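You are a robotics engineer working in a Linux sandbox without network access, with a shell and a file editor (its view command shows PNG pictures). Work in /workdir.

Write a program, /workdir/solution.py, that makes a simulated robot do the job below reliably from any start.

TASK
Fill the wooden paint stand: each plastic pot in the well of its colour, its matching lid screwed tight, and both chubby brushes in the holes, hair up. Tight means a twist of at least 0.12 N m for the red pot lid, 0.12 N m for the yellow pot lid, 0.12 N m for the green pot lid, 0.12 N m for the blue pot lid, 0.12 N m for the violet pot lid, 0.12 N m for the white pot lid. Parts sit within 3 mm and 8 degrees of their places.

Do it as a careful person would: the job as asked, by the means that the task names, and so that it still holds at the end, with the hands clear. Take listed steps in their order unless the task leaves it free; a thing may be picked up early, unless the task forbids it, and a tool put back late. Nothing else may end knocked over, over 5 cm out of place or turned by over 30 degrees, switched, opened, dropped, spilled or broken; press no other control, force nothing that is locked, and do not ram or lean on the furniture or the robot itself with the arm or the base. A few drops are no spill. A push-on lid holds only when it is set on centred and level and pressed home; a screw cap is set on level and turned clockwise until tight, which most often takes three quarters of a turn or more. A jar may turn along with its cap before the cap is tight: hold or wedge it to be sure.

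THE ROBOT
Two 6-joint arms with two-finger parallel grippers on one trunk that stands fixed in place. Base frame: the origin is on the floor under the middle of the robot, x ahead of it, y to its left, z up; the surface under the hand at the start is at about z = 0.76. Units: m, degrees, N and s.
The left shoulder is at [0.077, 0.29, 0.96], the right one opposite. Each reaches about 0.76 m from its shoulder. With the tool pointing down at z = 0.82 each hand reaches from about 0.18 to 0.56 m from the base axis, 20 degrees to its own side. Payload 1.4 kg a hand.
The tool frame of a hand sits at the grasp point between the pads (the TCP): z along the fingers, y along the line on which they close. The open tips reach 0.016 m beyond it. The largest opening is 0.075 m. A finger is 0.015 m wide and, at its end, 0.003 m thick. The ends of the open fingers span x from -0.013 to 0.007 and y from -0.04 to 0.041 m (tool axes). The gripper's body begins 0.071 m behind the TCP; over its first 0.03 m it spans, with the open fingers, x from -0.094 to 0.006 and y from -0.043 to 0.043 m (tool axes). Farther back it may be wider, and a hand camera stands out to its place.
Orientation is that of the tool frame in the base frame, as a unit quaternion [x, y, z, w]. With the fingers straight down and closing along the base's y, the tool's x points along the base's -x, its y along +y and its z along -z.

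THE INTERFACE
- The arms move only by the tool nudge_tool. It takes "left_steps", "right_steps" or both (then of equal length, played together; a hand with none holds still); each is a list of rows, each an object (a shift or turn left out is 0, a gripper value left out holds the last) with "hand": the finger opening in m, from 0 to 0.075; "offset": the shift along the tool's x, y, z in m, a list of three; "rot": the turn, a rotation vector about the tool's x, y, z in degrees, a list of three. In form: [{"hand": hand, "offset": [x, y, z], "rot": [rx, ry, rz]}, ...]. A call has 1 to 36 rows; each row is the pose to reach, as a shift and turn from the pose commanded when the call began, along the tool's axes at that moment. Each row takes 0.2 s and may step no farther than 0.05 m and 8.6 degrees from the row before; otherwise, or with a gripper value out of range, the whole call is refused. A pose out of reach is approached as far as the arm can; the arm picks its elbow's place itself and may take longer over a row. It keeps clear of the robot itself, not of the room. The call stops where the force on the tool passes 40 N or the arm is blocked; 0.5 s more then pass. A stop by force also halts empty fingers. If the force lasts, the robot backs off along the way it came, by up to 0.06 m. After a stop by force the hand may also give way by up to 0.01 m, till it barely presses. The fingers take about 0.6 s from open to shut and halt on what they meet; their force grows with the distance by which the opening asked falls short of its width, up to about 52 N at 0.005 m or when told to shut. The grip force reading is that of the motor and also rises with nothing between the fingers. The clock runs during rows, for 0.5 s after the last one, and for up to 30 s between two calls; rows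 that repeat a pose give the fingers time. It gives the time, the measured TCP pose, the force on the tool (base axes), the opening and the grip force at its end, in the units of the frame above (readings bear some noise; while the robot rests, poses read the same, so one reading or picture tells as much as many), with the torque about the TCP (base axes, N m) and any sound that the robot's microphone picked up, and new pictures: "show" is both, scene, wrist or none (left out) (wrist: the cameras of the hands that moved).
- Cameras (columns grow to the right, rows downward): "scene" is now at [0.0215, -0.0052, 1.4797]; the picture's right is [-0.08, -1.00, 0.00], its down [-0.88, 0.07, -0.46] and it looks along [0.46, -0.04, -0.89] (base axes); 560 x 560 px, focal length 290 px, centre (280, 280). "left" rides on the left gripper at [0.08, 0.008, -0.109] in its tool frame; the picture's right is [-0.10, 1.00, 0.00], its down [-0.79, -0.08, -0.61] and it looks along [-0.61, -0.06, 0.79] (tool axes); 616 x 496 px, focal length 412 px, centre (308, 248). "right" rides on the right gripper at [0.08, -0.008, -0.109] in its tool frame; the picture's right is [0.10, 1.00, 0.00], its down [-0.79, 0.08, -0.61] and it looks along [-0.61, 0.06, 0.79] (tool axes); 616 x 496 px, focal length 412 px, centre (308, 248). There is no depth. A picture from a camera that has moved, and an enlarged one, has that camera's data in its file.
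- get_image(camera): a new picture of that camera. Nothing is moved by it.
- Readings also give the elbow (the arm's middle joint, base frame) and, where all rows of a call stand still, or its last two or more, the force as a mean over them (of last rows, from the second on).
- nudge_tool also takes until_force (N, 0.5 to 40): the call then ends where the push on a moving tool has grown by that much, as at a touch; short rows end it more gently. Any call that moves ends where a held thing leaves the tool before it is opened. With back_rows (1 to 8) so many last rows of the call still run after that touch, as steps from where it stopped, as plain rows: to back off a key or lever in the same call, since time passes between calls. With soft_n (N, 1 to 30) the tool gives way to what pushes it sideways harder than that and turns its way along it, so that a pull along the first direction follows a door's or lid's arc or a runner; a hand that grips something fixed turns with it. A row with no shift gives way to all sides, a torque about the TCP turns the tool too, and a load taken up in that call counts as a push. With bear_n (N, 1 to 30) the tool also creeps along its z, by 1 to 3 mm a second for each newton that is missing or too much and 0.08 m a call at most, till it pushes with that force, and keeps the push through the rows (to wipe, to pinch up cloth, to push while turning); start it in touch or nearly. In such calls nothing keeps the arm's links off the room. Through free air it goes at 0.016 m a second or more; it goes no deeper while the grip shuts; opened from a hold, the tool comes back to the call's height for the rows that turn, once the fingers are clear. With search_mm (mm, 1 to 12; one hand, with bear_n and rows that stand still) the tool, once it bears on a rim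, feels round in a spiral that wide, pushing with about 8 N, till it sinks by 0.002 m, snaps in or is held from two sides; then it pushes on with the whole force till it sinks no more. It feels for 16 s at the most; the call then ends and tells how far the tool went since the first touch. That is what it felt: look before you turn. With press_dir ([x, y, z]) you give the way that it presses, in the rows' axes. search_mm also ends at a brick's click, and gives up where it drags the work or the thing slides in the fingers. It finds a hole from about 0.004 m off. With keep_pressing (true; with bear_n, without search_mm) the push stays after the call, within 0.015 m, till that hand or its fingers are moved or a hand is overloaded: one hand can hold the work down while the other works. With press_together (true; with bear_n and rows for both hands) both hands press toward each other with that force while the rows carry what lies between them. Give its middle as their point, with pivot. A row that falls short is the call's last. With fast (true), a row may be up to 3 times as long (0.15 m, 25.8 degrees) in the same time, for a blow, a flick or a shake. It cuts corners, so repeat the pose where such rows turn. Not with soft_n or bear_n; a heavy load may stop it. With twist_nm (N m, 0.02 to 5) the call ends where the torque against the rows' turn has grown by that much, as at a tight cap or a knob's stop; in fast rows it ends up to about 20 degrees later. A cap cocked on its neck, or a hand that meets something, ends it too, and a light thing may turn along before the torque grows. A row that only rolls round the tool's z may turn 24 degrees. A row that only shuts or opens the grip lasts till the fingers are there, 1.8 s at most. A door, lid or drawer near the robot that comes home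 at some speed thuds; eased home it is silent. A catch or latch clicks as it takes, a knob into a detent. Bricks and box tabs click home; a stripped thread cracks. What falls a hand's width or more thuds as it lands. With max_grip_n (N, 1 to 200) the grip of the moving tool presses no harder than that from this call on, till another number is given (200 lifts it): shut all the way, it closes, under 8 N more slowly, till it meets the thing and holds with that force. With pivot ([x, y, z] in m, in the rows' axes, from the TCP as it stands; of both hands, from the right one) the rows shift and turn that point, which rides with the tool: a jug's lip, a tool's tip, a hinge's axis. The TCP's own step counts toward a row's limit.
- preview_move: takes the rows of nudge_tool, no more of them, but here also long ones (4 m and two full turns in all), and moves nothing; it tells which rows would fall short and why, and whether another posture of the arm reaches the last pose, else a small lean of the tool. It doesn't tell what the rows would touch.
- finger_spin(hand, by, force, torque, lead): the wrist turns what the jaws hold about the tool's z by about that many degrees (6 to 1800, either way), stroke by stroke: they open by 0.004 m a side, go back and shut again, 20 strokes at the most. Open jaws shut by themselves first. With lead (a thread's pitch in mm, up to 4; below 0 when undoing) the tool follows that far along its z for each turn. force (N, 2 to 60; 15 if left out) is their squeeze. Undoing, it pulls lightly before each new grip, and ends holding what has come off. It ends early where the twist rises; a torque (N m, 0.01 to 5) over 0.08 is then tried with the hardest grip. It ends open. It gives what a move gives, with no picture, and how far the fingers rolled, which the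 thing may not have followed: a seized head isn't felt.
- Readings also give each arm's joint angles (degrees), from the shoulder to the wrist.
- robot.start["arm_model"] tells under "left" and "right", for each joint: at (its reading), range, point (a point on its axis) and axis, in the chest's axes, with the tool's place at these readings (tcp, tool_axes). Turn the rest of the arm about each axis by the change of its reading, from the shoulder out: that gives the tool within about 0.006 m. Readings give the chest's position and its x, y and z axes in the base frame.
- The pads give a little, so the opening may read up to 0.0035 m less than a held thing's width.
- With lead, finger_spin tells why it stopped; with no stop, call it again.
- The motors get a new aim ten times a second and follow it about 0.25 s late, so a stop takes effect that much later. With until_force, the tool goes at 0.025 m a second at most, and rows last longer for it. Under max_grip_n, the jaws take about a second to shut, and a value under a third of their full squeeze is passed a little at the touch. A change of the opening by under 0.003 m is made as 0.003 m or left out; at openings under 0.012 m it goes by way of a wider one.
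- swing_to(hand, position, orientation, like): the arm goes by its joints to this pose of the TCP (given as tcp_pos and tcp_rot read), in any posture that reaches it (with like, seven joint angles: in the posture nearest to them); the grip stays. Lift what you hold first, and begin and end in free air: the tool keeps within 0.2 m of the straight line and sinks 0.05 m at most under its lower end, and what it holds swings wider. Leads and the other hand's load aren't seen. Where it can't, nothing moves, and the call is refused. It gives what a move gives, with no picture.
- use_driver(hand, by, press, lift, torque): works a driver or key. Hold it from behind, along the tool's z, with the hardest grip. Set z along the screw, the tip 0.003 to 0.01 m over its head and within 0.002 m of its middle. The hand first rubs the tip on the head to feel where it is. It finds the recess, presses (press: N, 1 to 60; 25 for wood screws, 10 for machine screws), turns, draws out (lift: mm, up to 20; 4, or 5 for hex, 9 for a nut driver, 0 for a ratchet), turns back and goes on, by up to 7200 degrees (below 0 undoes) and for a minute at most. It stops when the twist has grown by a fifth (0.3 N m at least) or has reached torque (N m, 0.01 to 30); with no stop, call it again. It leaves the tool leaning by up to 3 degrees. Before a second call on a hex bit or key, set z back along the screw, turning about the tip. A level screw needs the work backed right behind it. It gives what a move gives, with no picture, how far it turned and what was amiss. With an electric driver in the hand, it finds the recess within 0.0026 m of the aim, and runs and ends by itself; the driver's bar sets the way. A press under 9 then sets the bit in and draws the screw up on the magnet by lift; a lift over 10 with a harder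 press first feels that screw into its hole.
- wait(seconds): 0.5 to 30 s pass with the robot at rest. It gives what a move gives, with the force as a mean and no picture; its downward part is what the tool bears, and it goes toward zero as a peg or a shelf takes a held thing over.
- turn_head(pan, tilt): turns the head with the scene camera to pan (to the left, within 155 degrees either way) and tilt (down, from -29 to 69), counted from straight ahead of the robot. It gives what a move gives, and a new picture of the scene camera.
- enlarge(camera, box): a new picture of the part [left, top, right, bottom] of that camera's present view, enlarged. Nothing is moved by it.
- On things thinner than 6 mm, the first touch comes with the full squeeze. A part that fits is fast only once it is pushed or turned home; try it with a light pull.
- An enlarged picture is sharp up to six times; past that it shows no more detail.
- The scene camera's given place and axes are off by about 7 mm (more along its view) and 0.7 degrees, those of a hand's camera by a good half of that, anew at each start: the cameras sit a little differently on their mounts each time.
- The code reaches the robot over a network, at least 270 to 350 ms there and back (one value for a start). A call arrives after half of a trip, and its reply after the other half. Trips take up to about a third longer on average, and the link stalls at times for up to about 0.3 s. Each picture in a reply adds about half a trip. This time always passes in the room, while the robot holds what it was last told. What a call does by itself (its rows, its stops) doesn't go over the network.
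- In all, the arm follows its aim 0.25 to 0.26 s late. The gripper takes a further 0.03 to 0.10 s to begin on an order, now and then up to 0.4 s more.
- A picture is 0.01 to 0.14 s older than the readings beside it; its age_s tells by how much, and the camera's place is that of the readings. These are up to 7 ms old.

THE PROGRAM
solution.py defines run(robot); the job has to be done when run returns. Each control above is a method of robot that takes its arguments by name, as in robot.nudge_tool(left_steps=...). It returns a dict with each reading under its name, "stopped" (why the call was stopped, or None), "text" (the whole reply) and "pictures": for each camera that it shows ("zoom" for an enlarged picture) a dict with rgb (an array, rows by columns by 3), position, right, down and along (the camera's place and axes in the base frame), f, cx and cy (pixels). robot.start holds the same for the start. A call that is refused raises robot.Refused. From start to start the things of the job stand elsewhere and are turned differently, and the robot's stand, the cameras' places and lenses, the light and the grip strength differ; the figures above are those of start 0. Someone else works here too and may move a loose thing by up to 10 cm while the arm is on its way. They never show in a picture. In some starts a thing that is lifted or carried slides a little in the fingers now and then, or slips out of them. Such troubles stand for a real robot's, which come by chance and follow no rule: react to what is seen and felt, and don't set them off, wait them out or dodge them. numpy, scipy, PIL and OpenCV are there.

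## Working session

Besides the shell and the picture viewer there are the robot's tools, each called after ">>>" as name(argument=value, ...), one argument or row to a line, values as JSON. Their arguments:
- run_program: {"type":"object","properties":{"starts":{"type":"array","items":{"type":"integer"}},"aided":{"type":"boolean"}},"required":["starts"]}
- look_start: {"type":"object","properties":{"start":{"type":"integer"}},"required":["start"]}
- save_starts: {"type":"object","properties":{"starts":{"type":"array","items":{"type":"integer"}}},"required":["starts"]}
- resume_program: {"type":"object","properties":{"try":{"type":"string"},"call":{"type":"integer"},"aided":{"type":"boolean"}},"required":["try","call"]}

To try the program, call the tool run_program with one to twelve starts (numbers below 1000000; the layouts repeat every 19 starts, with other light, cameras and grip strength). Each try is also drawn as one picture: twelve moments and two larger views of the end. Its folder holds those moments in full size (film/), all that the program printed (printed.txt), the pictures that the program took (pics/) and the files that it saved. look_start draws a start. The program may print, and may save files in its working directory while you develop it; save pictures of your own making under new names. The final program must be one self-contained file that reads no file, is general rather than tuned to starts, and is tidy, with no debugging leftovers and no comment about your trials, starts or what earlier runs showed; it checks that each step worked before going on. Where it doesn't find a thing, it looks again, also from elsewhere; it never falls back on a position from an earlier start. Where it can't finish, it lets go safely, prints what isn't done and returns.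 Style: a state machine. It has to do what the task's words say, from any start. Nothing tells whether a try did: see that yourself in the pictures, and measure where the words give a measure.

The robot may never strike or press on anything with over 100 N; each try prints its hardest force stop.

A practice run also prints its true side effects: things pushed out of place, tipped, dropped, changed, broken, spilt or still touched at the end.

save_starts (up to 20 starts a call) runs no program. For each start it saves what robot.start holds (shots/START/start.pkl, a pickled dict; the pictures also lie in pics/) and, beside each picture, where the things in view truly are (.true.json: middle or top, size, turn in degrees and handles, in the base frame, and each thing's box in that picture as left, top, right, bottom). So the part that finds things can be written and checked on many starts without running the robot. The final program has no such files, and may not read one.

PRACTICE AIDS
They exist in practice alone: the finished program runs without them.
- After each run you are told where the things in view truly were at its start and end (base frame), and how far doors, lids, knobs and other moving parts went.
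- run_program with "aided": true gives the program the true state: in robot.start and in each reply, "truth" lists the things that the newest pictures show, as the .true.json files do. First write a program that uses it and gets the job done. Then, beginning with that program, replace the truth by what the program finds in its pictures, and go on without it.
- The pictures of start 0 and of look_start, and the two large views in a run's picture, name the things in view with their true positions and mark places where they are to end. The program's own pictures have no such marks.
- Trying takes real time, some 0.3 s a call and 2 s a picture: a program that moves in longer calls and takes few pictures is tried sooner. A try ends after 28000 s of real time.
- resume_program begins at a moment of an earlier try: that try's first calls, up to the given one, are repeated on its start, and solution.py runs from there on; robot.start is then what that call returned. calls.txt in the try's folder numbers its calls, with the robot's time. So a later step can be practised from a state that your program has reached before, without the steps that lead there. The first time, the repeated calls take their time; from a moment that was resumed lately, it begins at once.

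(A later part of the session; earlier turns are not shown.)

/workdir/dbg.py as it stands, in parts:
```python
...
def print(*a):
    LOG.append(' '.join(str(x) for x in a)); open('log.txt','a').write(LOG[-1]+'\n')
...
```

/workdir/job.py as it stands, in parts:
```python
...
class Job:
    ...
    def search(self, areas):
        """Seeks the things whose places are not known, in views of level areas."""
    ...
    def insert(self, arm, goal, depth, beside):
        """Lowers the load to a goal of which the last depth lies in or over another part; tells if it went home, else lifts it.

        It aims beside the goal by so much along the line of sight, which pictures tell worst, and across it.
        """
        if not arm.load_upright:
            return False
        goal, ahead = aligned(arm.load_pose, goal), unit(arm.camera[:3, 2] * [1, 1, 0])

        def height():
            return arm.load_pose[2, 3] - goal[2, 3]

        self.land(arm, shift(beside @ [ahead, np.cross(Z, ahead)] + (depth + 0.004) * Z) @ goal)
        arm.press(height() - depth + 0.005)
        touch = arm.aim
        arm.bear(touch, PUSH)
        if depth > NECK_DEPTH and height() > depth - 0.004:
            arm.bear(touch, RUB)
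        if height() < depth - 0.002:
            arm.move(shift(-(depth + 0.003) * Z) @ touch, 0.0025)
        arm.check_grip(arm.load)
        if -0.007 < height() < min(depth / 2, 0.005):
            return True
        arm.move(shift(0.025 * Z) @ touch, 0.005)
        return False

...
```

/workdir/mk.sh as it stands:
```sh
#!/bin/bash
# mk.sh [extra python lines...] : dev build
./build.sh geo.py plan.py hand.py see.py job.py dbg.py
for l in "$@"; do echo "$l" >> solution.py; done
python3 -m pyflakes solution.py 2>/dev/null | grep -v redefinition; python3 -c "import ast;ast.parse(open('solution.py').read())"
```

```bash
cd /workdir; cat see.py
```

```text
from hand import *

# ---------------------------------------------------------------- pictures

HUES = {'red': (358, 13, 24), 'green': (136, 30, 46), 'blue': (223, 10, 17), 'violet': (265, 15, 25)}
WOOD = np.array([0.725, 0.61, 0.433])


class View:
    """A picture with its camera's true pose."""

    def __init__(self, picture, camera, in_front=(), gains=1):
        self.rgb = picture['rgb'] * np.float32(gains / 255)
        self.camera, self.focal = camera, picture['f']
        self.centre = np.array([picture['cx'], picture['cy']]) - 0.5
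        self.hsv = cv2.split(cv2.cvtColor(cv2.GaussianBlur(self.rgb, (0, 0), 0.8), cv2.COLOR_RGB2HSV))
        self.maps = {}
        self.open = np.zeros(self.rgb.shape[:2], np.float32)
        self.open[2:-2, 2:-2] = 1
        self.hide(in_front)

    def hide(self, parts):
        for corners in parts:
            cv2.fillConvexPoly(self.open, cv2.convexHull(self.pixels(corners).round().astype(np.int32)), 0)

    def behind(self, things):
        """A copy without what some things hide."""
        view = copy(self)
        view.open = self.open.copy()
        view.hide(apply(thing.pose, thing.outline() * 1.12) for thing in things)
        return view

    def of(self, thing, others):
        """A copy without what is hidden by those of the others that are nearer than a thing."""
        return self.behind(other for other in others if norm((other.pose - self.camera)[:2, 3]) < norm((thing.pose - self.camera)[:2, 3]))

    @property
    def eye(self):
        return self.camera[:3, 3]

    def pixels(self, points):
        p = apply(inv(self.camera), points)
        return p[..., :2] / np.maximum(p[..., 2:], 0.005) * self.focal + self.centre

    def rays(self, pixels):
        flat = (pixels - self.centre) / self.focal
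        return np.concatenate([flat, np.ones_like(flat[..., :1])], -1) @ self.camera[:3, :3].T

    def scale(self, point):
        """Pixels to a metre at a point."""
        return self.focal / max(apply(inv(self.camera), point)[2], 0.02)

    def at_height(self, points, height):
        """The points, moved along their lines of sight to a height."""
        return self.eye + (points - self.eye) * ((height - self.eye[2]) / (points[..., 2] - self.eye[2]))[..., None]

    def sample(self, image, pixels):
        pixels = pixels.astype(np.float32)
        return cv2.remap(image, pixels[..., 0], pixels[..., 1], cv2.INTER_LINEAR)

    def like(self, paint):
        """For each pixel, 0 to 1: how much it looks like a paint, or like two joined by |, mostly the first."""
        if paint not in self.maps:
            hue, saturation, value = self.hsv

            def near(middle, inner, outer):
                return ramp(np.abs((hue - middle + 180) % 360 - 180), outer, inner)

            if '|' in paint:
                mostly, partly = paint.split('|')
                found = np.maximum(self.like(mostly), 0.8 * self.like(partly))
            elif paint == 'white':
                found = ramp(saturation - 0.15 * near(196, 14, 24), 0.32, 0.17) * ramp(value, 0.18, 0.3)
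            elif paint == 'metal':
                found = ramp(saturation, 0.34, 0.22) * ramp(value, 0.1, 0.18)
            elif paint == 'yellow':
                found = near(51, 11, 17) * ramp(saturation, 0.55, 0.68) * ramp(value, 0.15, 0.25)
            elif paint == 'wood':
                found = near(35, 12, 20) * ramp(saturation, 0.18, 0.26) * ramp(saturation, 0.72, 0.62) * ramp(value, 0.1, 0.2)
            elif paint == 'table':
                found = near(196, 8, 14) * ramp(saturation, 0.5, 0.7)
            else:
                found = near(*HUES[paint]) * ramp(saturation, 0.25, 0.42) * ramp(value, 0.04, 0.09)
            self.maps[paint] = found.astype(np.float32)
        return self.maps[paint]


class Camera:
    def __init__(self, robot, name):
        self.robot, self.name, self.first = robot, name, robot.start['pictures'][name]
        self.gains = np.ones(3)

    def balance(self, view, stand):
        """Takes out the colour cast that a view shows on the stand's wood, unless that is no wood at all."""
        pixels = view.pixels(apply(stand, np.vstack([circle(0.03) + [*well, 0] for well in WELLS.values()])))
        gains = self.gains * WOOD / (np.median(view.sample(view.rgb, pixels[None])[0], 0) + 1e-3)
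        if gains.max() < min(1.6 * gains.min(), 2):
            self.gains = gains

    def shows(self, place, in_front, points):
        """For each point, 0 to 1: whether a picture from a pose would show it."""
        view = View(self.first, place, in_front)
        return view.sample(view.open, view.pixels(points).reshape(-1, points.shape[-2], 2)).reshape(points.shape[:-1])

    def view(self, place, around=None, in_front=()):
        """A new picture from this true pose, enlarged around some points if any are given."""
        if around is None:
            return View(self.robot.get_image(camera=self.name)['pictures'][self.name], place, in_front, self.gains)
        pixels, size = View(self.first, place).pixels(around), np.array(self.first['rgb'].shape[1::-1])
        half = np.clip(np.ptp(pixels, axis=0) / size, 0.15, 1).max() * size / 2
        middle = np.clip((pixels.min(0) + pixels.max(0)) / 2, half, size - half)
        frame = np.r_[middle - half, middle + half].round().astype(int).tolist()
        return View(self.robot.enlarge(camera=self.name, box=frame)['pictures']['zoom'], place, in_front, self.gains)


def contrast(a, b, clear=0.06):
    """0 to 1: how clearly two colours differ."""
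    step = norm(a - b) / (norm(a + b) / 2 + 0.2)
    return step**2 / (step**2 + clear**2)


# ---------------------------------------------------------------- what things look like


class StandLooks:
    """The top of the stand: coloured rings and dark holes in wood. Face 0 is the background."""

    SPAN = 0.3
    MIDDLES = np.array([(*place, 0) for place in (*WELLS.values(), *HOLES)])
    RADII = np.array([0.025] * len(WELLS) + [0.00675] * len(HOLES))
    FACES = np.r_[2 + np.arange(len(WELLS)), 0, 0]
    paints = [None, 'wood', *WELLS]

    def faces_met(self, eye, rays):
        met = eye - rays * eye[2] / rays[..., 2:]
        gaps = norm(met[..., None, :] - self.MIDDLES) - self.RADII
        return np.where(gaps.min(-1) < 0, self.FACES[gaps.argmin(-1)], (np.abs(met[..., :2]) < STAND_HALF).all(-1))

    def contour(self, eye):
        rims = [circle(radius) + middle for radius, middle in zip(self.RADII, self.MIDDLES)]
        corners = np.array([[1, 1, 0], [-1, 1, 0], [-1, -1, 0], [1, -1, 0]]) * np.r_[STAND_HALF, 0]
        sides = np.roll(corners, 1, 0) - corners
        edges = corners + np.linspace(0.04, 0.96, 24)[:, None, None] * sides
        return np.vstack([*rims, *edges]), np.vstack([np.cross(Z, circle(1))] * len(rims) + [unit(sides)] * len(edges))


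class RoundLooks:
    """Stacked cylinders as (low, high, radius in mm, paint), each with a side and an end face. Face 0 is the background."""

    SPAN = 0.018

    def __init__(self, parts):
        self.low, self.high, self.radius = np.array([part[:3] for part in parts]).T / 1000
        self.paints = [None, *(part[3] for part in parts for _ in range(2))]

    def cast(self, eye, rays):
        """How far along each ray the thing is met, and the face there."""
        o, d = eye[..., None, :], rays[..., None, :]
        a, b = (d[..., :2] ** 2).sum(-1) + 1e-15, (o[..., :2] * d[..., :2]).sum(-1)
        square = b * b - a * ((o[..., :2] ** 2).sum(-1) - self.radius**2)
        root = np.sqrt(np.maximum(square, 0))
        to_low, to_high = ((z - o[..., 2]) / (d[..., 2] + 1e-15) for z in (self.low, self.high))
        side, end = (-b - root) / a, np.minimum(to_low, to_high)
        met = np.maximum(side, end)
        met = np.where((square > 0) & (met < np.minimum((root - b) / a, np.maximum(to_low, to_high))), met, np.inf)
        part, met = met.argmin(-1), met.min(-1)
        at_end = np.take_along_axis(end > side, part[..., None], -1)[..., 0]
        return met, np.where(np.isfinite(met), 1 + 2 * part + at_end, 0)

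    def faces_met(self, eye, rays):
        return self.cast(eye, rays)[1]

    def contour(self, eye):
        """Points and directions of the rims and flanks that can be seen."""
        points, directions = [], []
        for low, high, radius in zip(self.low, self.high, self.radius):
            for z in sorted({round(low, 4), round(high, 4)}):
                points.append(circle(radius, z, int(radius / 0.0003)))
                directions.append(unit(np.cross(Z, points[-1])))
            for sign in (1, -1):
                a = np.arctan2(eye[1], eye[0]) + sign * np.arccos(radius / max(radius, norm(eye[:2])))
                points.append(radius * np.array([np.cos(a), np.sin(a), 0]) + np.arange(low + 0.0008, high, 0.0015)[:, None] * Z)
                directions.append(0 * points[-1] + Z)
        points, directions = np.vstack(points), np.vstack(directions)
        seen = self.cast(eye, points - eye)[0] > 1 - 0.0006 / norm(eye)
        return points[seen], directions[seen]


def looks_of(thing):
    colour = thing.colour
    label = [] if colour == 'white' else [(-14.3, 4.6, 17.91, f'{colour}|white')]
    body = [(-19, -17.3, 16.4, 'white'), (-17.3, 6.8, 17.9, 'white'), *label]
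    return RoundLooks({
        'pot': body + [(6.8, 17.3, 15.9, 'white'), (17.29, 17.31, 14.3, colour)],
        'jar': body + [(6.8, 9.2, 15.9, 'white'), (9.2, 20.7, 18.15, colour)],
        'lid': [(-6, 5.6, 18.1, colour)],
        'brush': [(-78, -76.5, 5, 'wood'), (-76.5, 28, 5.9, 'wood'), (28, 53.5, 5.5, 'metal'), (53.5, 68, 5.2, 'wood')],
    }[thing.kind])


# ---------------------------------------------------------------- fitting looks to pictures


def spread(shifts, degrees):
    return np.r_[np.broadcast_to(shifts, 3), np.radians(np.broadcast_to(degrees, 3))]


def find_edges(view, looks, place, reach, grain):
    """Contour points, the edges found across them, their normals, merits and weights; the reach counts in grains."""
    eye = apply(inv(place), view.eye)
    points, directions = looks.contour(eye)
    pixels = view.pixels(apply(place, points))
    normals = unit(view.pixels(apply(place, points + 1e-4 * directions)) - pixels)[:, ::-1] * [1, -1]

    def across(image, offsets):
        return view.sample(image, pixels[:, None] + grain * normals[:, None] * offsets[..., None])

    before, after = (looks.faces_met(eye, view.rays(pixels + k * grain * normals) @ place[:3, :3]) for k in (-1.5, 1.5))
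    keep = (before != after) & (across(view.open, np.array([-4, 0, 4])).min(1) > 0.9)
    points, pixels, normals, before, after = (a[keep] for a in (points, pixels, normals, before, after))
    if not keep.any():
        return points, pixels, normals, np.zeros(0), np.zeros(0)
    steps, each = np.arange(-reach - 2, reach + 2.5), np.arange(len(points))
    likes = np.array([across(view.like(paint or looks.paints[1]), steps) for paint in looks.paints])
    first, second = likes[before, each], likes[after, each]
    first, second = (np.where(face[:, None] > 0, 0.2 + 0.8 * own, 1 - 0.6 * other)
                     for face, own, other in ((before, first, second), (after, second, first)))
    colours = across(view.rgb, steps)
    merit = first[:, :-4] * second[:, 4:] * contrast(colours[:, 3:-1], colours[:, 1:-3])
    weight = np.array([0.3 if looks.paints[a] == looks.paints[b] else 1 for a, b in zip(before, after)])
    best = (merit * (1 - 0.4 * (steps[2:-2] / (reach + 1)) ** 2)).argmax(1)
    offset, fine = steps[2:-2][best], np.arange(-2, 2.1, 0.5)
    for _ in range(2):
        slope = (np.diff(across(view.rgb, offset[:, None] + fine), axis=1) ** 2).sum(2) + 1e-9
        offset = offset + slope @ (fine[1:] - 0.25) / slope.sum(1)
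    return points, pixels + grain * normals * offset[:, None], normals, merit[each, best], weight


def fit(views, looks, guess, leeway, axes=np.eye(3), reach=0.003):
    """Moves a pose onto the edges in some views, with a leeway along and about the given axes.

    Each view may show the thing a little larger or smaller, and those after the first also a little shifted.
    Gives the pose, the share of the contour that lies on edges and the number of points that do.
    """
    centre, frame = guess[:3, 3], pose(axes, guess[:3, 3])
    scales = [view.scale(centre) for view in views]
    grains = [max(1, 0.00022 * scale) for scale in scales]
    sights = [along(centre - view.eye, centre)[:3, :3] for view in views]
    for i, view in enumerate(views):
        leeway = np.r_[leeway, [0.001 if i else 1e-6] * 2, norm(centre - view.eye) * (0.6 / scales[i] + 0.00005) / looks.SPAN]
    x, nudges = np.zeros(len(leeway)), 1e-6 * np.eye(len(leeway) + 1, len(leeway), -1)

    def placed(x):
        return frame @ twist(x) @ inv(frame) @ guess

    def shown(x, i):
        return shift(x[..., 6 + 3 * i:9 + 3 * i] @ sights[i].T) @ placed(x)

    for steps in np.geomspace(np.clip(reach * scales[0] / grains[0], 3, 18), 2, 5).round():
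        found = [find_edges(view, looks, shown(x, i), steps, grains[i]) for i, view in enumerate(views)]
        merits, shares = (np.concatenate([edges[k] for edges in found]) for k in (3, 4))
        for _ in range(3):
            misses = np.hstack([((views[i].pixels(apply(shown(x + nudges, i), points)) - edges) * normals).sum(-1) / grains[i]
                                for i, (points, edges, normals, *_) in enumerate(found)])
            slopes = (misses[1:] - misses[0]) * 1e6
            weights = shares * merits / (1 + (misses[0] / (steps / 3)) ** 2) / (steps / 2) ** 2
            x = x - np.linalg.solve(slopes * weights @ slopes.T + np.diag(leeway**-2.0), slopes @ (weights * misses[0]) + x / leeway**2)
    support = shares * ramp(merits, 0.05, 0.3) * ramp(np.abs(misses[0]), 2.2, 0.8)
    owner = np.concatenate([np.full(len(edges[0]), i) for i, edges in enumerate(found)])
    return placed(x), np.mean([support[owner == i].sum() / max(shares[owner == i].sum(), 24) for i in range(len(views))]), support.sum()


def match_round(view, looks, centre, axes, span):
    """For each axis: the best pose within a span across the line of sight, and how well its paints agree."""
    cell, half = 0.0016, 20
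    count = int(span / cell)
    steps = np.arange(-half - count, half + count + 1) * cell
    grid = apply(along(centre - view.eye, centre), np.stack(np.meshgrid(steps, steps, [0]), -1)[:, :, 0])
    middle, inner = slice(count, len(steps) - count), slice(half, len(steps) - half)
    places = along(axes, centre)
    met = looks.faces_met(apply(inv(places), view.eye)[:, None, None], (grid[middle, middle] - view.eye) @ places[:, None, :3, :3])
    pixels = view.pixels(grid)
    seen = view.sample(view.open, pixels)

    def total(regions, image):
        windows = sliding_window_view(image, met.shape[1:]).reshape(-1, met[0].size)
        return regions.reshape(len(axes), -1).astype(np.float32) @ windows.T

    paints = sorted(set(looks.paints[1:]))
    likes = [view.sample(view.like(paint), pixels) * seen for paint in paints]
    regions = [np.array([own == paint for own in looks.paints])[met] for paint in paints]
    areas = np.array([total(region, seen) for region in regions]) + 1e-3
    shares = np.array([total(region, like) for region, like in zip(regions, likes)]) / areas
    around = maximum_filter(met > 0, (1, 5, 5)) & (met == 0)
    spill = total(around, np.max([like * (0.4 if paint == 'white' and len(paints) > 1 else 1)
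                                  for paint, like in zip(paints, likes) if '|' not in paint], 0)) / (total(around, seen) + 1e-3)
    shown = areas.sum(0) / (met > 0).sum((1, 2))[:, None]
    colours = view.sample(view.rgb, pixels)
    steps = np.maximum(*(contrast(np.roll(colours, 1, k), np.roll(colours, -1, k), 0.1) for k in (0, 1)))
    border = maximum_filter(met > 0, (1, 3, 3)) & maximum_filter(met == 0, (1, 3, 3))
    edges = total(border, steps * seen) / (total(border, seen) + 1e-3)
    painted = (shares * areas**0.7).sum(0) / (areas**0.7).sum(0) - 0.4 * spill
    merits = painted * (0.3 + 0.7 * ramp(edges, 0.1, 0.8)) * ramp(shown, 0.2, 0.6)
    return along(axes, grid[inner, inner].reshape(-1, 3)[merits.argmax(1)]), merits.max(1)


def match_brush(view, places):
    """For each pose: how well a wooden handle with a metal ferrule stands out there."""
    spine = apply(places, np.r_[-0.075, np.linspace(-0.072, 0.024, 13), np.linspace(0.032, 0.05, 4)][:, None] * Z)
    side = unit(np.cross(places[:, None, :3, 2], spine - view.eye))
    side[:, 0] = places[:, :3, 2]

    def at(image, offset):
        return view.sample(image, view.pixels(spine + offset * side))

    flanks = [contrast(at(view.rgb, 0.003 * sign), at(view.rgb, 0.008 * sign)) for sign in (1, -1)]
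    flanks[0][:, 0] = 1
    seen = at(view.open, 0)
    handle, ferrule = (((at(view.like(paint), 0) * np.minimum(*flanks) - 0.3) * seen)[:, part].sum(1) / np.maximum(seen[:, part].sum(1), least)
                       for paint, part, least in (('wood', slice(14), 5), ('metal', slice(14, 18), 2)))
    return np.sqrt(np.maximum((handle + 0.3) * (ferrule + 0.3), 0))


def agreement(view, thing, places):
    """For each pose: how well the thing's paints agree with a view."""
    if thing.kind == 'brush':
        return match_brush(view, places)
    return np.hstack([match_round(view, looks_of(thing), place[:3, 3], place[None, :3, 2], 0.002)[1] for place in places])


def close_fit(views, thing, guess, leeway, **options):
    """A thing's pose close to a guess, and its merit by edges and paints."""
    place, support, _ = fit(views, looks_of(thing), guess, leeway, **options)
    return place, (support + np.mean([agreement(view, thing, place[None]) for view in views])) / 2


def best_fit(views, thing, places, merits, odds, leeway, axes=np.eye(3), count=4):
    """Fits the most promising of some poses; gives the best pose and its merit.

    A pose ranks higher the more of the pictures it explains and the better its odds are.
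    """
    radius, low, high = SIZES[thing.kind]

    def rank(places, merits, views):
        slants = np.radians([angle(places[..., :3, 2], view.eye - places[..., :3, 3]) for view in views])
        return (merits + odds(places) - 0.2) * (np.pi * radius * np.abs(np.cos(slants)) + 2 * (high - low) * np.sin(slants)).mean(0) ** 0.5

    found, ranks = [], rank(places, merits, views[:1])
    while len(found) < count and ranks.max() > 0:
        guess = places[ranks.argmax()]
        ranks[(angle(places[:, :3, 2], guess[:3, 2]) < 12) & (norm(places[:, :3, 3] - guess[:3, 3]) < 0.005)] = 0
        if len(views) > 1:
            depths = np.linspace(-0.015, 0.015, 11)
            deeper = shift(depths[:, None] * unit(guess[:3, 3] - views[0].eye)) @ guess
            guess = deeper[(agreement(views[1], thing, deeper) - 5 * np.abs(depths)).argmax()]
        found.append(close_fit(views, thing, guess, leeway, axes=axes))
    return max(found, key=lambda entry: rank(*entry, views), default=(None, 0))


# ---------------------------------------------------------------- finding things


def spot_stand(view, near, span, yaws):
    """The stand's rough pose, by its rings, within a span of a pose."""
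    cell = 0.003
    steps = np.arange(-span - 0.12, span + 0.12, cell)
    grid = np.stack(np.meshgrid(steps, steps, [0], indexing='ij'), -1)[:, :, 0]
    pixels = view.pixels(apply(near, grid))
    radii = norm(np.stack(np.mgrid[-11:12, -11:12], -1)) * cell
    ring, around = ((np.abs(radii - r) < 0.0035).astype(np.float32) for r in (0.0215, 0.03))
    rings = [cv2.filter2D(view.sample(view.like(colour), pixels), -1, ring / ring.sum() - around / around.sum()) for colour in WELLS]
    votes = np.array([sum(np.roll(found, -np.round(middle[:2] / cell).astype(int), (0, 1))
                          for found, middle in zip(rings, apply(spin(float(yaw)), StandLooks.MIDDLES))) for yaw in yaws])
    k, i, j = np.unravel_index(votes.argmax(), votes.shape)
    return near @ shift(grid[i, j]) @ spin(float(yaws[k]))


def find_stand(view, near, span, leeway):
    """The stand's pose as a view shows it: close to a pose or else within a span of it; None if it is not seen."""
    for wide in (False, True):
        place = spot_stand(view, near, span, range(-24, 25, 4)) if wide else near
        for reach in (0.004, 0.002):
            place, support, count = fit([view], StandLooks(), place, leeway, reach=reach)
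        if support > 0.52 and count > 20:
            return place


def seeds(view, thing, low, high):
    """Where the thing may be in a level rectangle: the middles of patches of its colour, or of its ferrule."""
    paint, width, count = ('metal', 0.012, 20) if thing.kind == 'brush' else (thing.colour, 0.03, 5)
    cell = 0.002
    grid = np.stack(np.meshgrid(np.arange(low[0], high[0], cell), np.arange(low[1], high[1], cell), [0.785]), -1)[:, :, 0]
    pixels = view.pixels(grid)
    found = view.sample(view.like(paint) * view.open, pixels)
    strength = np.subtract(*(cv2.GaussianBlur(found, (0, 0), k * width / cell) for k in (0.3, 0.9)))
    peaks = (strength == maximum_filter(strength, int(1.2 * width / cell))) & (strength > 0.08)
    return grid[peaks][np.argsort(-strength[peaks])[:count]]


def resting(view, thing, places, floor):
    """Poses, moved along the line of sight till the thing rests on a floor."""
    depth = places[..., 2, 3] - apply(places, thing.outline())[..., 2].min(-1)
    return pose(places[..., :3, :3], view.at_height(places[..., :3, 3], floor + depth))


def askew(places):
    """Degrees from standing or lying."""
    return np.abs((angle(places[..., :3, 2], Z) + 45) % 90 - 45)


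def floor_under(view, thing, place, stand):
    """The height of what a thing rests on: the stand, a wooden board, rests on that or, also if it leans, the table."""
    if (np.abs(apply(inv(stand), place[:3, 3])[:2]) < STAND_HALF).all():
        return STAND_TOP
    pixels = view.pixels(circle(0.03, BOARD) + place[:3, 3] * [1, 1, 0])
    wood, table = (view.sample(view.like(paint), pixels[None]).sum() for paint in ('wood', 'table'))
    if wood < max(table, 8) or askew(place) > 9:
        return TABLE
    return ON_RESTS - thing.radius if thing.kind == 'brush' else BOARD


def find_on(views, thing, points, floor, known=None):
    """The pose and merit of a thing that rests on a floor near some points of the first view, or as it is known to."""
    view = views[0]
    if thing.kind == 'brush':
        nudges = shift(np.array([(0, y, z - FERRULE) for y in (-0.002, 0, 0.002) for z in (-0.004, 0, 0.004)]))
        lying = spin(np.arange(0, 360, 2.0)[:, None]) @ spin(90.0, Y) @ nudges
        places = (shift(view.at_height(np.array(points), floor + thing.radius))[:, None, None] @ lying).reshape(-1, 4, 4)
        merits, turns = match_brush(view, places), [1.5, 1.5, 10]
    else:
        axes = directions([0, 14, 27], 14) if thing.kind == 'lid' else directions([0, 20, 90, 160, 180], 15)
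        places, merits = match_round(view, looks_of(thing), view.at_height(points[0], floor + SIZES[thing.kind][2]), axes, 0.02)
        places, turns = resting(view, thing, places, floor), 9

    def odds(places):
        changed = 0 if known is None else ramp(angle(places[..., :3, 2], known[:3, 2]), 10, 40) + ramp(norm((places - known)[..., :3, 3]), 0.004, 0.016)
        return -0.05 * ramp(askew(places), 5, 12) - 0.1 * (places[..., 2, 2] < -0.5) - 0.05 * changed

    if known is not None:
        places, merits = np.r_[[known], places], np.r_[2, merits]
    return best_fit(views, thing, places, merits, odds, spread([0.005, 0.005, 0.002 * len(views) ** 2], turns), count=5)


def seat(view, thing, place, floor):
    """A pose from a single view, made to rest on a floor, and upright if it nearly is."""
    flat = angle(place[:3, 2], Z) < 7
    place = resting(view, thing, along(Z, place[:3, 3]) if flat else place, floor)
    return fit([view], looks_of(thing), place, spread([0.02, 0.02, 0.0015], 0.1 if flat else [2, 2, 5]), reach=0.0015)[0]


def find_at(view, thing, seed, stand, known=None):
    """The pose and merit of a thing that rests near a point of a view from above."""
    place, merit = find_on([view], thing, [seed], floor_under(view, thing, shift(seed), stand), known)
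    if place is None:
        return None, 0
    floor = floor_under(view, thing, place, stand)
    return seat(view, thing, place, floor), merit * ramp(abs(Thing(thing.kind, None, place).bottom() - floor), 0.03, 0.012)


def find_standing(view, thing):
    """The exact pose of a thing that stands on the table; several starts keep a label's stripes from passing for its rims."""
    place = resting(view, thing, shift(thing.pose[:3, 3]), TABLE)
    guesses = shift(np.linspace(-0.006, 0.006, 9)[:, None] * unit((place[:3, 3] - view.eye) * [1, 1, 0])) @ place
    fits = [fit([view], looks_of(thing), guess, spread([0.02, 0.02, 0.0015], 0.1), reach=0.001) for guess in guesses]
    return max(fits, key=lambda entry: entry[1])[0]


def right_way_up(view, place):
    """A lid's pose, turned over unless the face in view is plain where it is the top and ringed where it is the hollow."""
    side = np.sign(apply(inv(place), view.eye)[2])
    rings = np.array([view.pixels(apply(place, circle(radius, 0.0058 * side))) for radius in np.linspace(0.009, 0.017, 16)])
    light, seen = view.sample(view.hsv[2], rings), view.sample(view.open, rings).min(0)
    hollow = np.median(seen * np.ptp(light, axis=0) / (light.mean(0) + 0.01)) > 0.28
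    return place if hollow == (side < 0) else place @ pose(DOWN)


def find_again(views, thing):
    """The pose and merit of a thing that should rest about where it was; a brush may lie on its rests or off them."""
    if thing.kind != 'brush':
        return find_on(views, thing, [thing.mark], thing.bottom(), thing.pose)
    points = [thing.mark, *seeds(views[0], thing, thing.mark - 0.035, thing.mark + 0.035)[:4]]
    floors = [floor for floor in (ON_RESTS - thing.radius, (BOARD + TABLE) / 2) if abs(floor - thing.bottom()) > 0.007]
    found = [find_on(views, thing, points, floor, thing.pose) for floor in (thing.bottom(), *floors)]
    return max(found, key=lambda entry: entry[1] + 0.1 * (entry is found[0]))


def find_near(views, thing, guess, leeway, hand):
    """The pose and merit of a thing that is held close to a pose; it may have turned between the pads of a hand."""
    axes, pads = hand[:3, :3], hand @ shift(0.01 * Z)
    gripped = apply(inv(guess), pads[:3, 3]) * Z

    def turned(degrees):
        return pads @ spin(degrees, Y) @ inv(pads) @ guess

    def odds(places):
        change = angle(places[..., :3, 2], guess[:3, 2])
        return -0.12 * ramp(change, 0, 24) - 0.05 * ramp(change, 24, 70) - 4 * norm(apply(places, gripped) - apply(guess, gripped))

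    if thing.kind == 'brush':
        slides = np.array([a * axes[:, 1] + b * np.cross(axes[:, 1], guess[:3, 2]) + c * guess[:3, 2] for a, b, c in product(
            np.linspace(-1, 1, 5) * leeway[1], np.linspace(-0.005, 0.005, 5), np.linspace(-0.016, 0.016, 9))])
        places = (shift(slides)[:, None] @ turned(np.arange(-60, 61, 1.5))).reshape(-1, 4, 4)
        merits = np.mean([match_brush(view, places) for view in views], 0)
    else:
        fans = turned(np.arange(-93, 94, 3.0).reshape(3, -1))
        places, merits = map(np.concatenate, zip(*(match_round(views[0], looks_of(thing), fan[:, :3, 3].mean(0), fan[:, :3, 2], 0.01)
                                                   for fan in fans)))
    return best_fit(views, thing, np.r_[[guess], places], np.r_[2, merits], odds, leeway, axes)


def find_home(views, thing, home):
    """The pose and merit of a thing that should stand in its place in the stand, where it can only lean."""
    foot = home @ shift((SIZES[thing.kind][1] + 0.01) * Z)
    if thing.kind == 'brush':
        for view in views:
            view.hide([apply(foot, np.r_[circle(0.008, -0.012), circle(0.008, HOLE_DEPTH - 0.01)])])
    places = shift(foot[:3, 3]) @ along(directions([0, 2, 4], 2), np.zeros(3)) @ inv(foot) @ home
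    best = places[sum(agreement(view, thing, places) for view in views).argmax()]
    return max((close_fit(views, thing, guess, spread([0.003, 0.003, 0.001], 3), reach=0.002) for guess in (home, best)), key=lambda entry: entry[1])
```

```bash
cd /workdir; grep -n -A14 "#355 INSERT" runs/048_start12/log.txt | cut -c1-200; echo; grep -n -A14 "#1050 INSERT" runs/051_start117/log.txt | cut -c1-200
```

```text
68:  #355 INSERT right green lid True [1.7 0.7 2.5] tilt 0.6 grip [-0.6 -0.1 12.3] lean -2/-0.8 w 35.6 beside [0. 0.]
69-#357 screw_lid green t=740 real=602
70-  #402 held right green jar 1  moved [-0.1  0.1 -1.3] 0.6 deg m0.89 err [ 0.3 -1.4 -2.3] tilt 1/2
71-#402 tighten_lid green t=836 real=658
72-  #409 held right green jar 1  moved [ 0.9  2.1 -3.7] 0.1 deg m0.72 err [-2.1 -3.8 -0.6] tilt 90/90
73-  #412 held right green jar 2  moved [ 1.7  0.5 -3.8] 0.3 deg m0.75 err [-0.5 -3.1 -0. ] tilt 90/90
74-  #419 take left green jar grip [-1.  -0.  15.5] lean -180/-0.0 w 34.7
75-  #419 met at [-119.4   28.8  978.4] axis [-0. -1.  0.]
76-  twists 67.5 0 10 10 5 8 6 3 3 5 5 7 11 9 10 9 11 19 21 18 23 22 22 41 52
77-  #449 held right green jar 1  moved [-0.1 -0.1 -0.1] 0.6 deg m0.79 err [-0.   1.4  1.9] tilt 90/90
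78-#449 seat_jar green t=916 real=719
79-  #453 held right green jar 1  moved [-0.   0.   0.1] 0.2 deg m0.85 err [ 0.1 -2.1 -3.1] tilt 1/1
80-  #459 down right [317.4   0.6 779. ]
81-  #467 rest green jar 1  [315.7  -2.9 779.1] m0.68 err [-0.9 -4.1  0.1] tilt 0/0
82-  #470 rest green jar 2  [316.3  -2.1 777.7] m0.69 err [-0.3 -3.3 -1.3] tilt 0/0

203:  #1050 INSERT right blue lid True [-2.   1.8  2.9] tilt 1.5 grip [-1.3  0.  10.8] lean 9/2.1 w 35.9 lands 1 beside [2. 0.]
204-#1052 screw_lid blue t=2003 real=1343
205-  #1089 held right blue jar 1  moved [-0.4 -0.2 -0.6] 1.8 deg m0.86 err [-1.3 -1.3 -0.6] tilt 1/1
206-#1089 tighten_lid blue t=2082 real=1383
207-  #1096 held right blue jar 1  moved [-0.4  2.7 -0.8] 1.0 deg m0.78 err [-3.5 -1.   0. ] tilt 90/90
208-  #1099 held right blue jar 2  moved [ 1.6  0.8 -0.8] 0.5 deg m0.75 err [-0.7 -1.2  0.2] tilt 90/90
209-  #1106 take left blue jar grip [ 0.3 -0.  15.7] lean 180/0.0 w 34.3
210-  #1106 met at [-59.5  -1.1 975.6] axis [-0. -1.  0.]
211-  twists False 50 7 8 6 6 14 7 8 18 18 15 22 22 23 27
212-  twists True 2 0 26
213-  #1172 held right blue jar 1  moved [0.6 0.1 1.5] 1.6 deg m0.76 err [-2.   1.3  1.5] tilt 91/91
214-#1172 seat_jar blue t=2207 real=1463
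215-  #1176 held right blue jar 1  moved [-0.2  0.1  0.3] 0.3 deg m0.81 err [-1.3 -0.2 -2.5] tilt 1/0
216-  #1178 anchor [ 1.  -0.2  0.2] [-0.1  0.2 -0.1]
217-  #1195 INSERT right blue jar True [-0.6  1.  -2. ] tilt 0.4 grip [ 0.7 -0.  28.1] lean 3/0.3 w 35.6 lands 8 beside [0. 0.]
```

```bash
cd /workdir; for k in lid jar brush; do grep -h "INSERT.* $k True" runs/04[4-9]*/log.txt runs/05*/log.txt | python3 -c "
import sys,re,numpy as np
h=[]
for l in sys.stdin:
    m=re.search(r'True \[(.*?)\]',l); v=[float(x) for x in m.group(1).split()]; h.append(v[2])
h=np.sort(h); print('$k',len(h),h[:4],np.percentile(h,[10,50,90]),h[-8:])
"; done
```

```text
lid 215 [-18.7  -2.5  -2.3  -2.3] [-1.9 -1.2 -0.5] [-0.1 -0.1 -0.  -0.   0.3  2.5  2.7  2.9]
jar 218 [-3.3 -3.3 -3.3 -3.2] [-2.7  -2.05 -0.3 ] [0.2 0.2 0.4 0.4 0.4 0.4 0.8 2.9]
brush 67 [-11.2  -4.7  -4.2  -2.8] [-1.48 -0.5   0.1 ] [0.1 0.1 0.1 0.4 0.4 0.9 1.3 2. ]
```

```bash
cd /workdir; sed -i 's|if -0.007 < height() < min(depth / 2, 0.005):|if -0.007 < height() < min(depth / 3, 0.005):|' job.py; grep -n "depth / 3" job.py; cp job.py old/v9/; ./mk.sh "STOP=lambda J,n:sum(J.troubles.values())>9" "FORCE=24"; tail -3 solution.py
```

```text
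487:        if -0.007 < height() < min(depth / 3, 0.005):
Job.insert=insert
STOP=lambda J,n:sum(J.troubles.values())>9
FORCE=24
```

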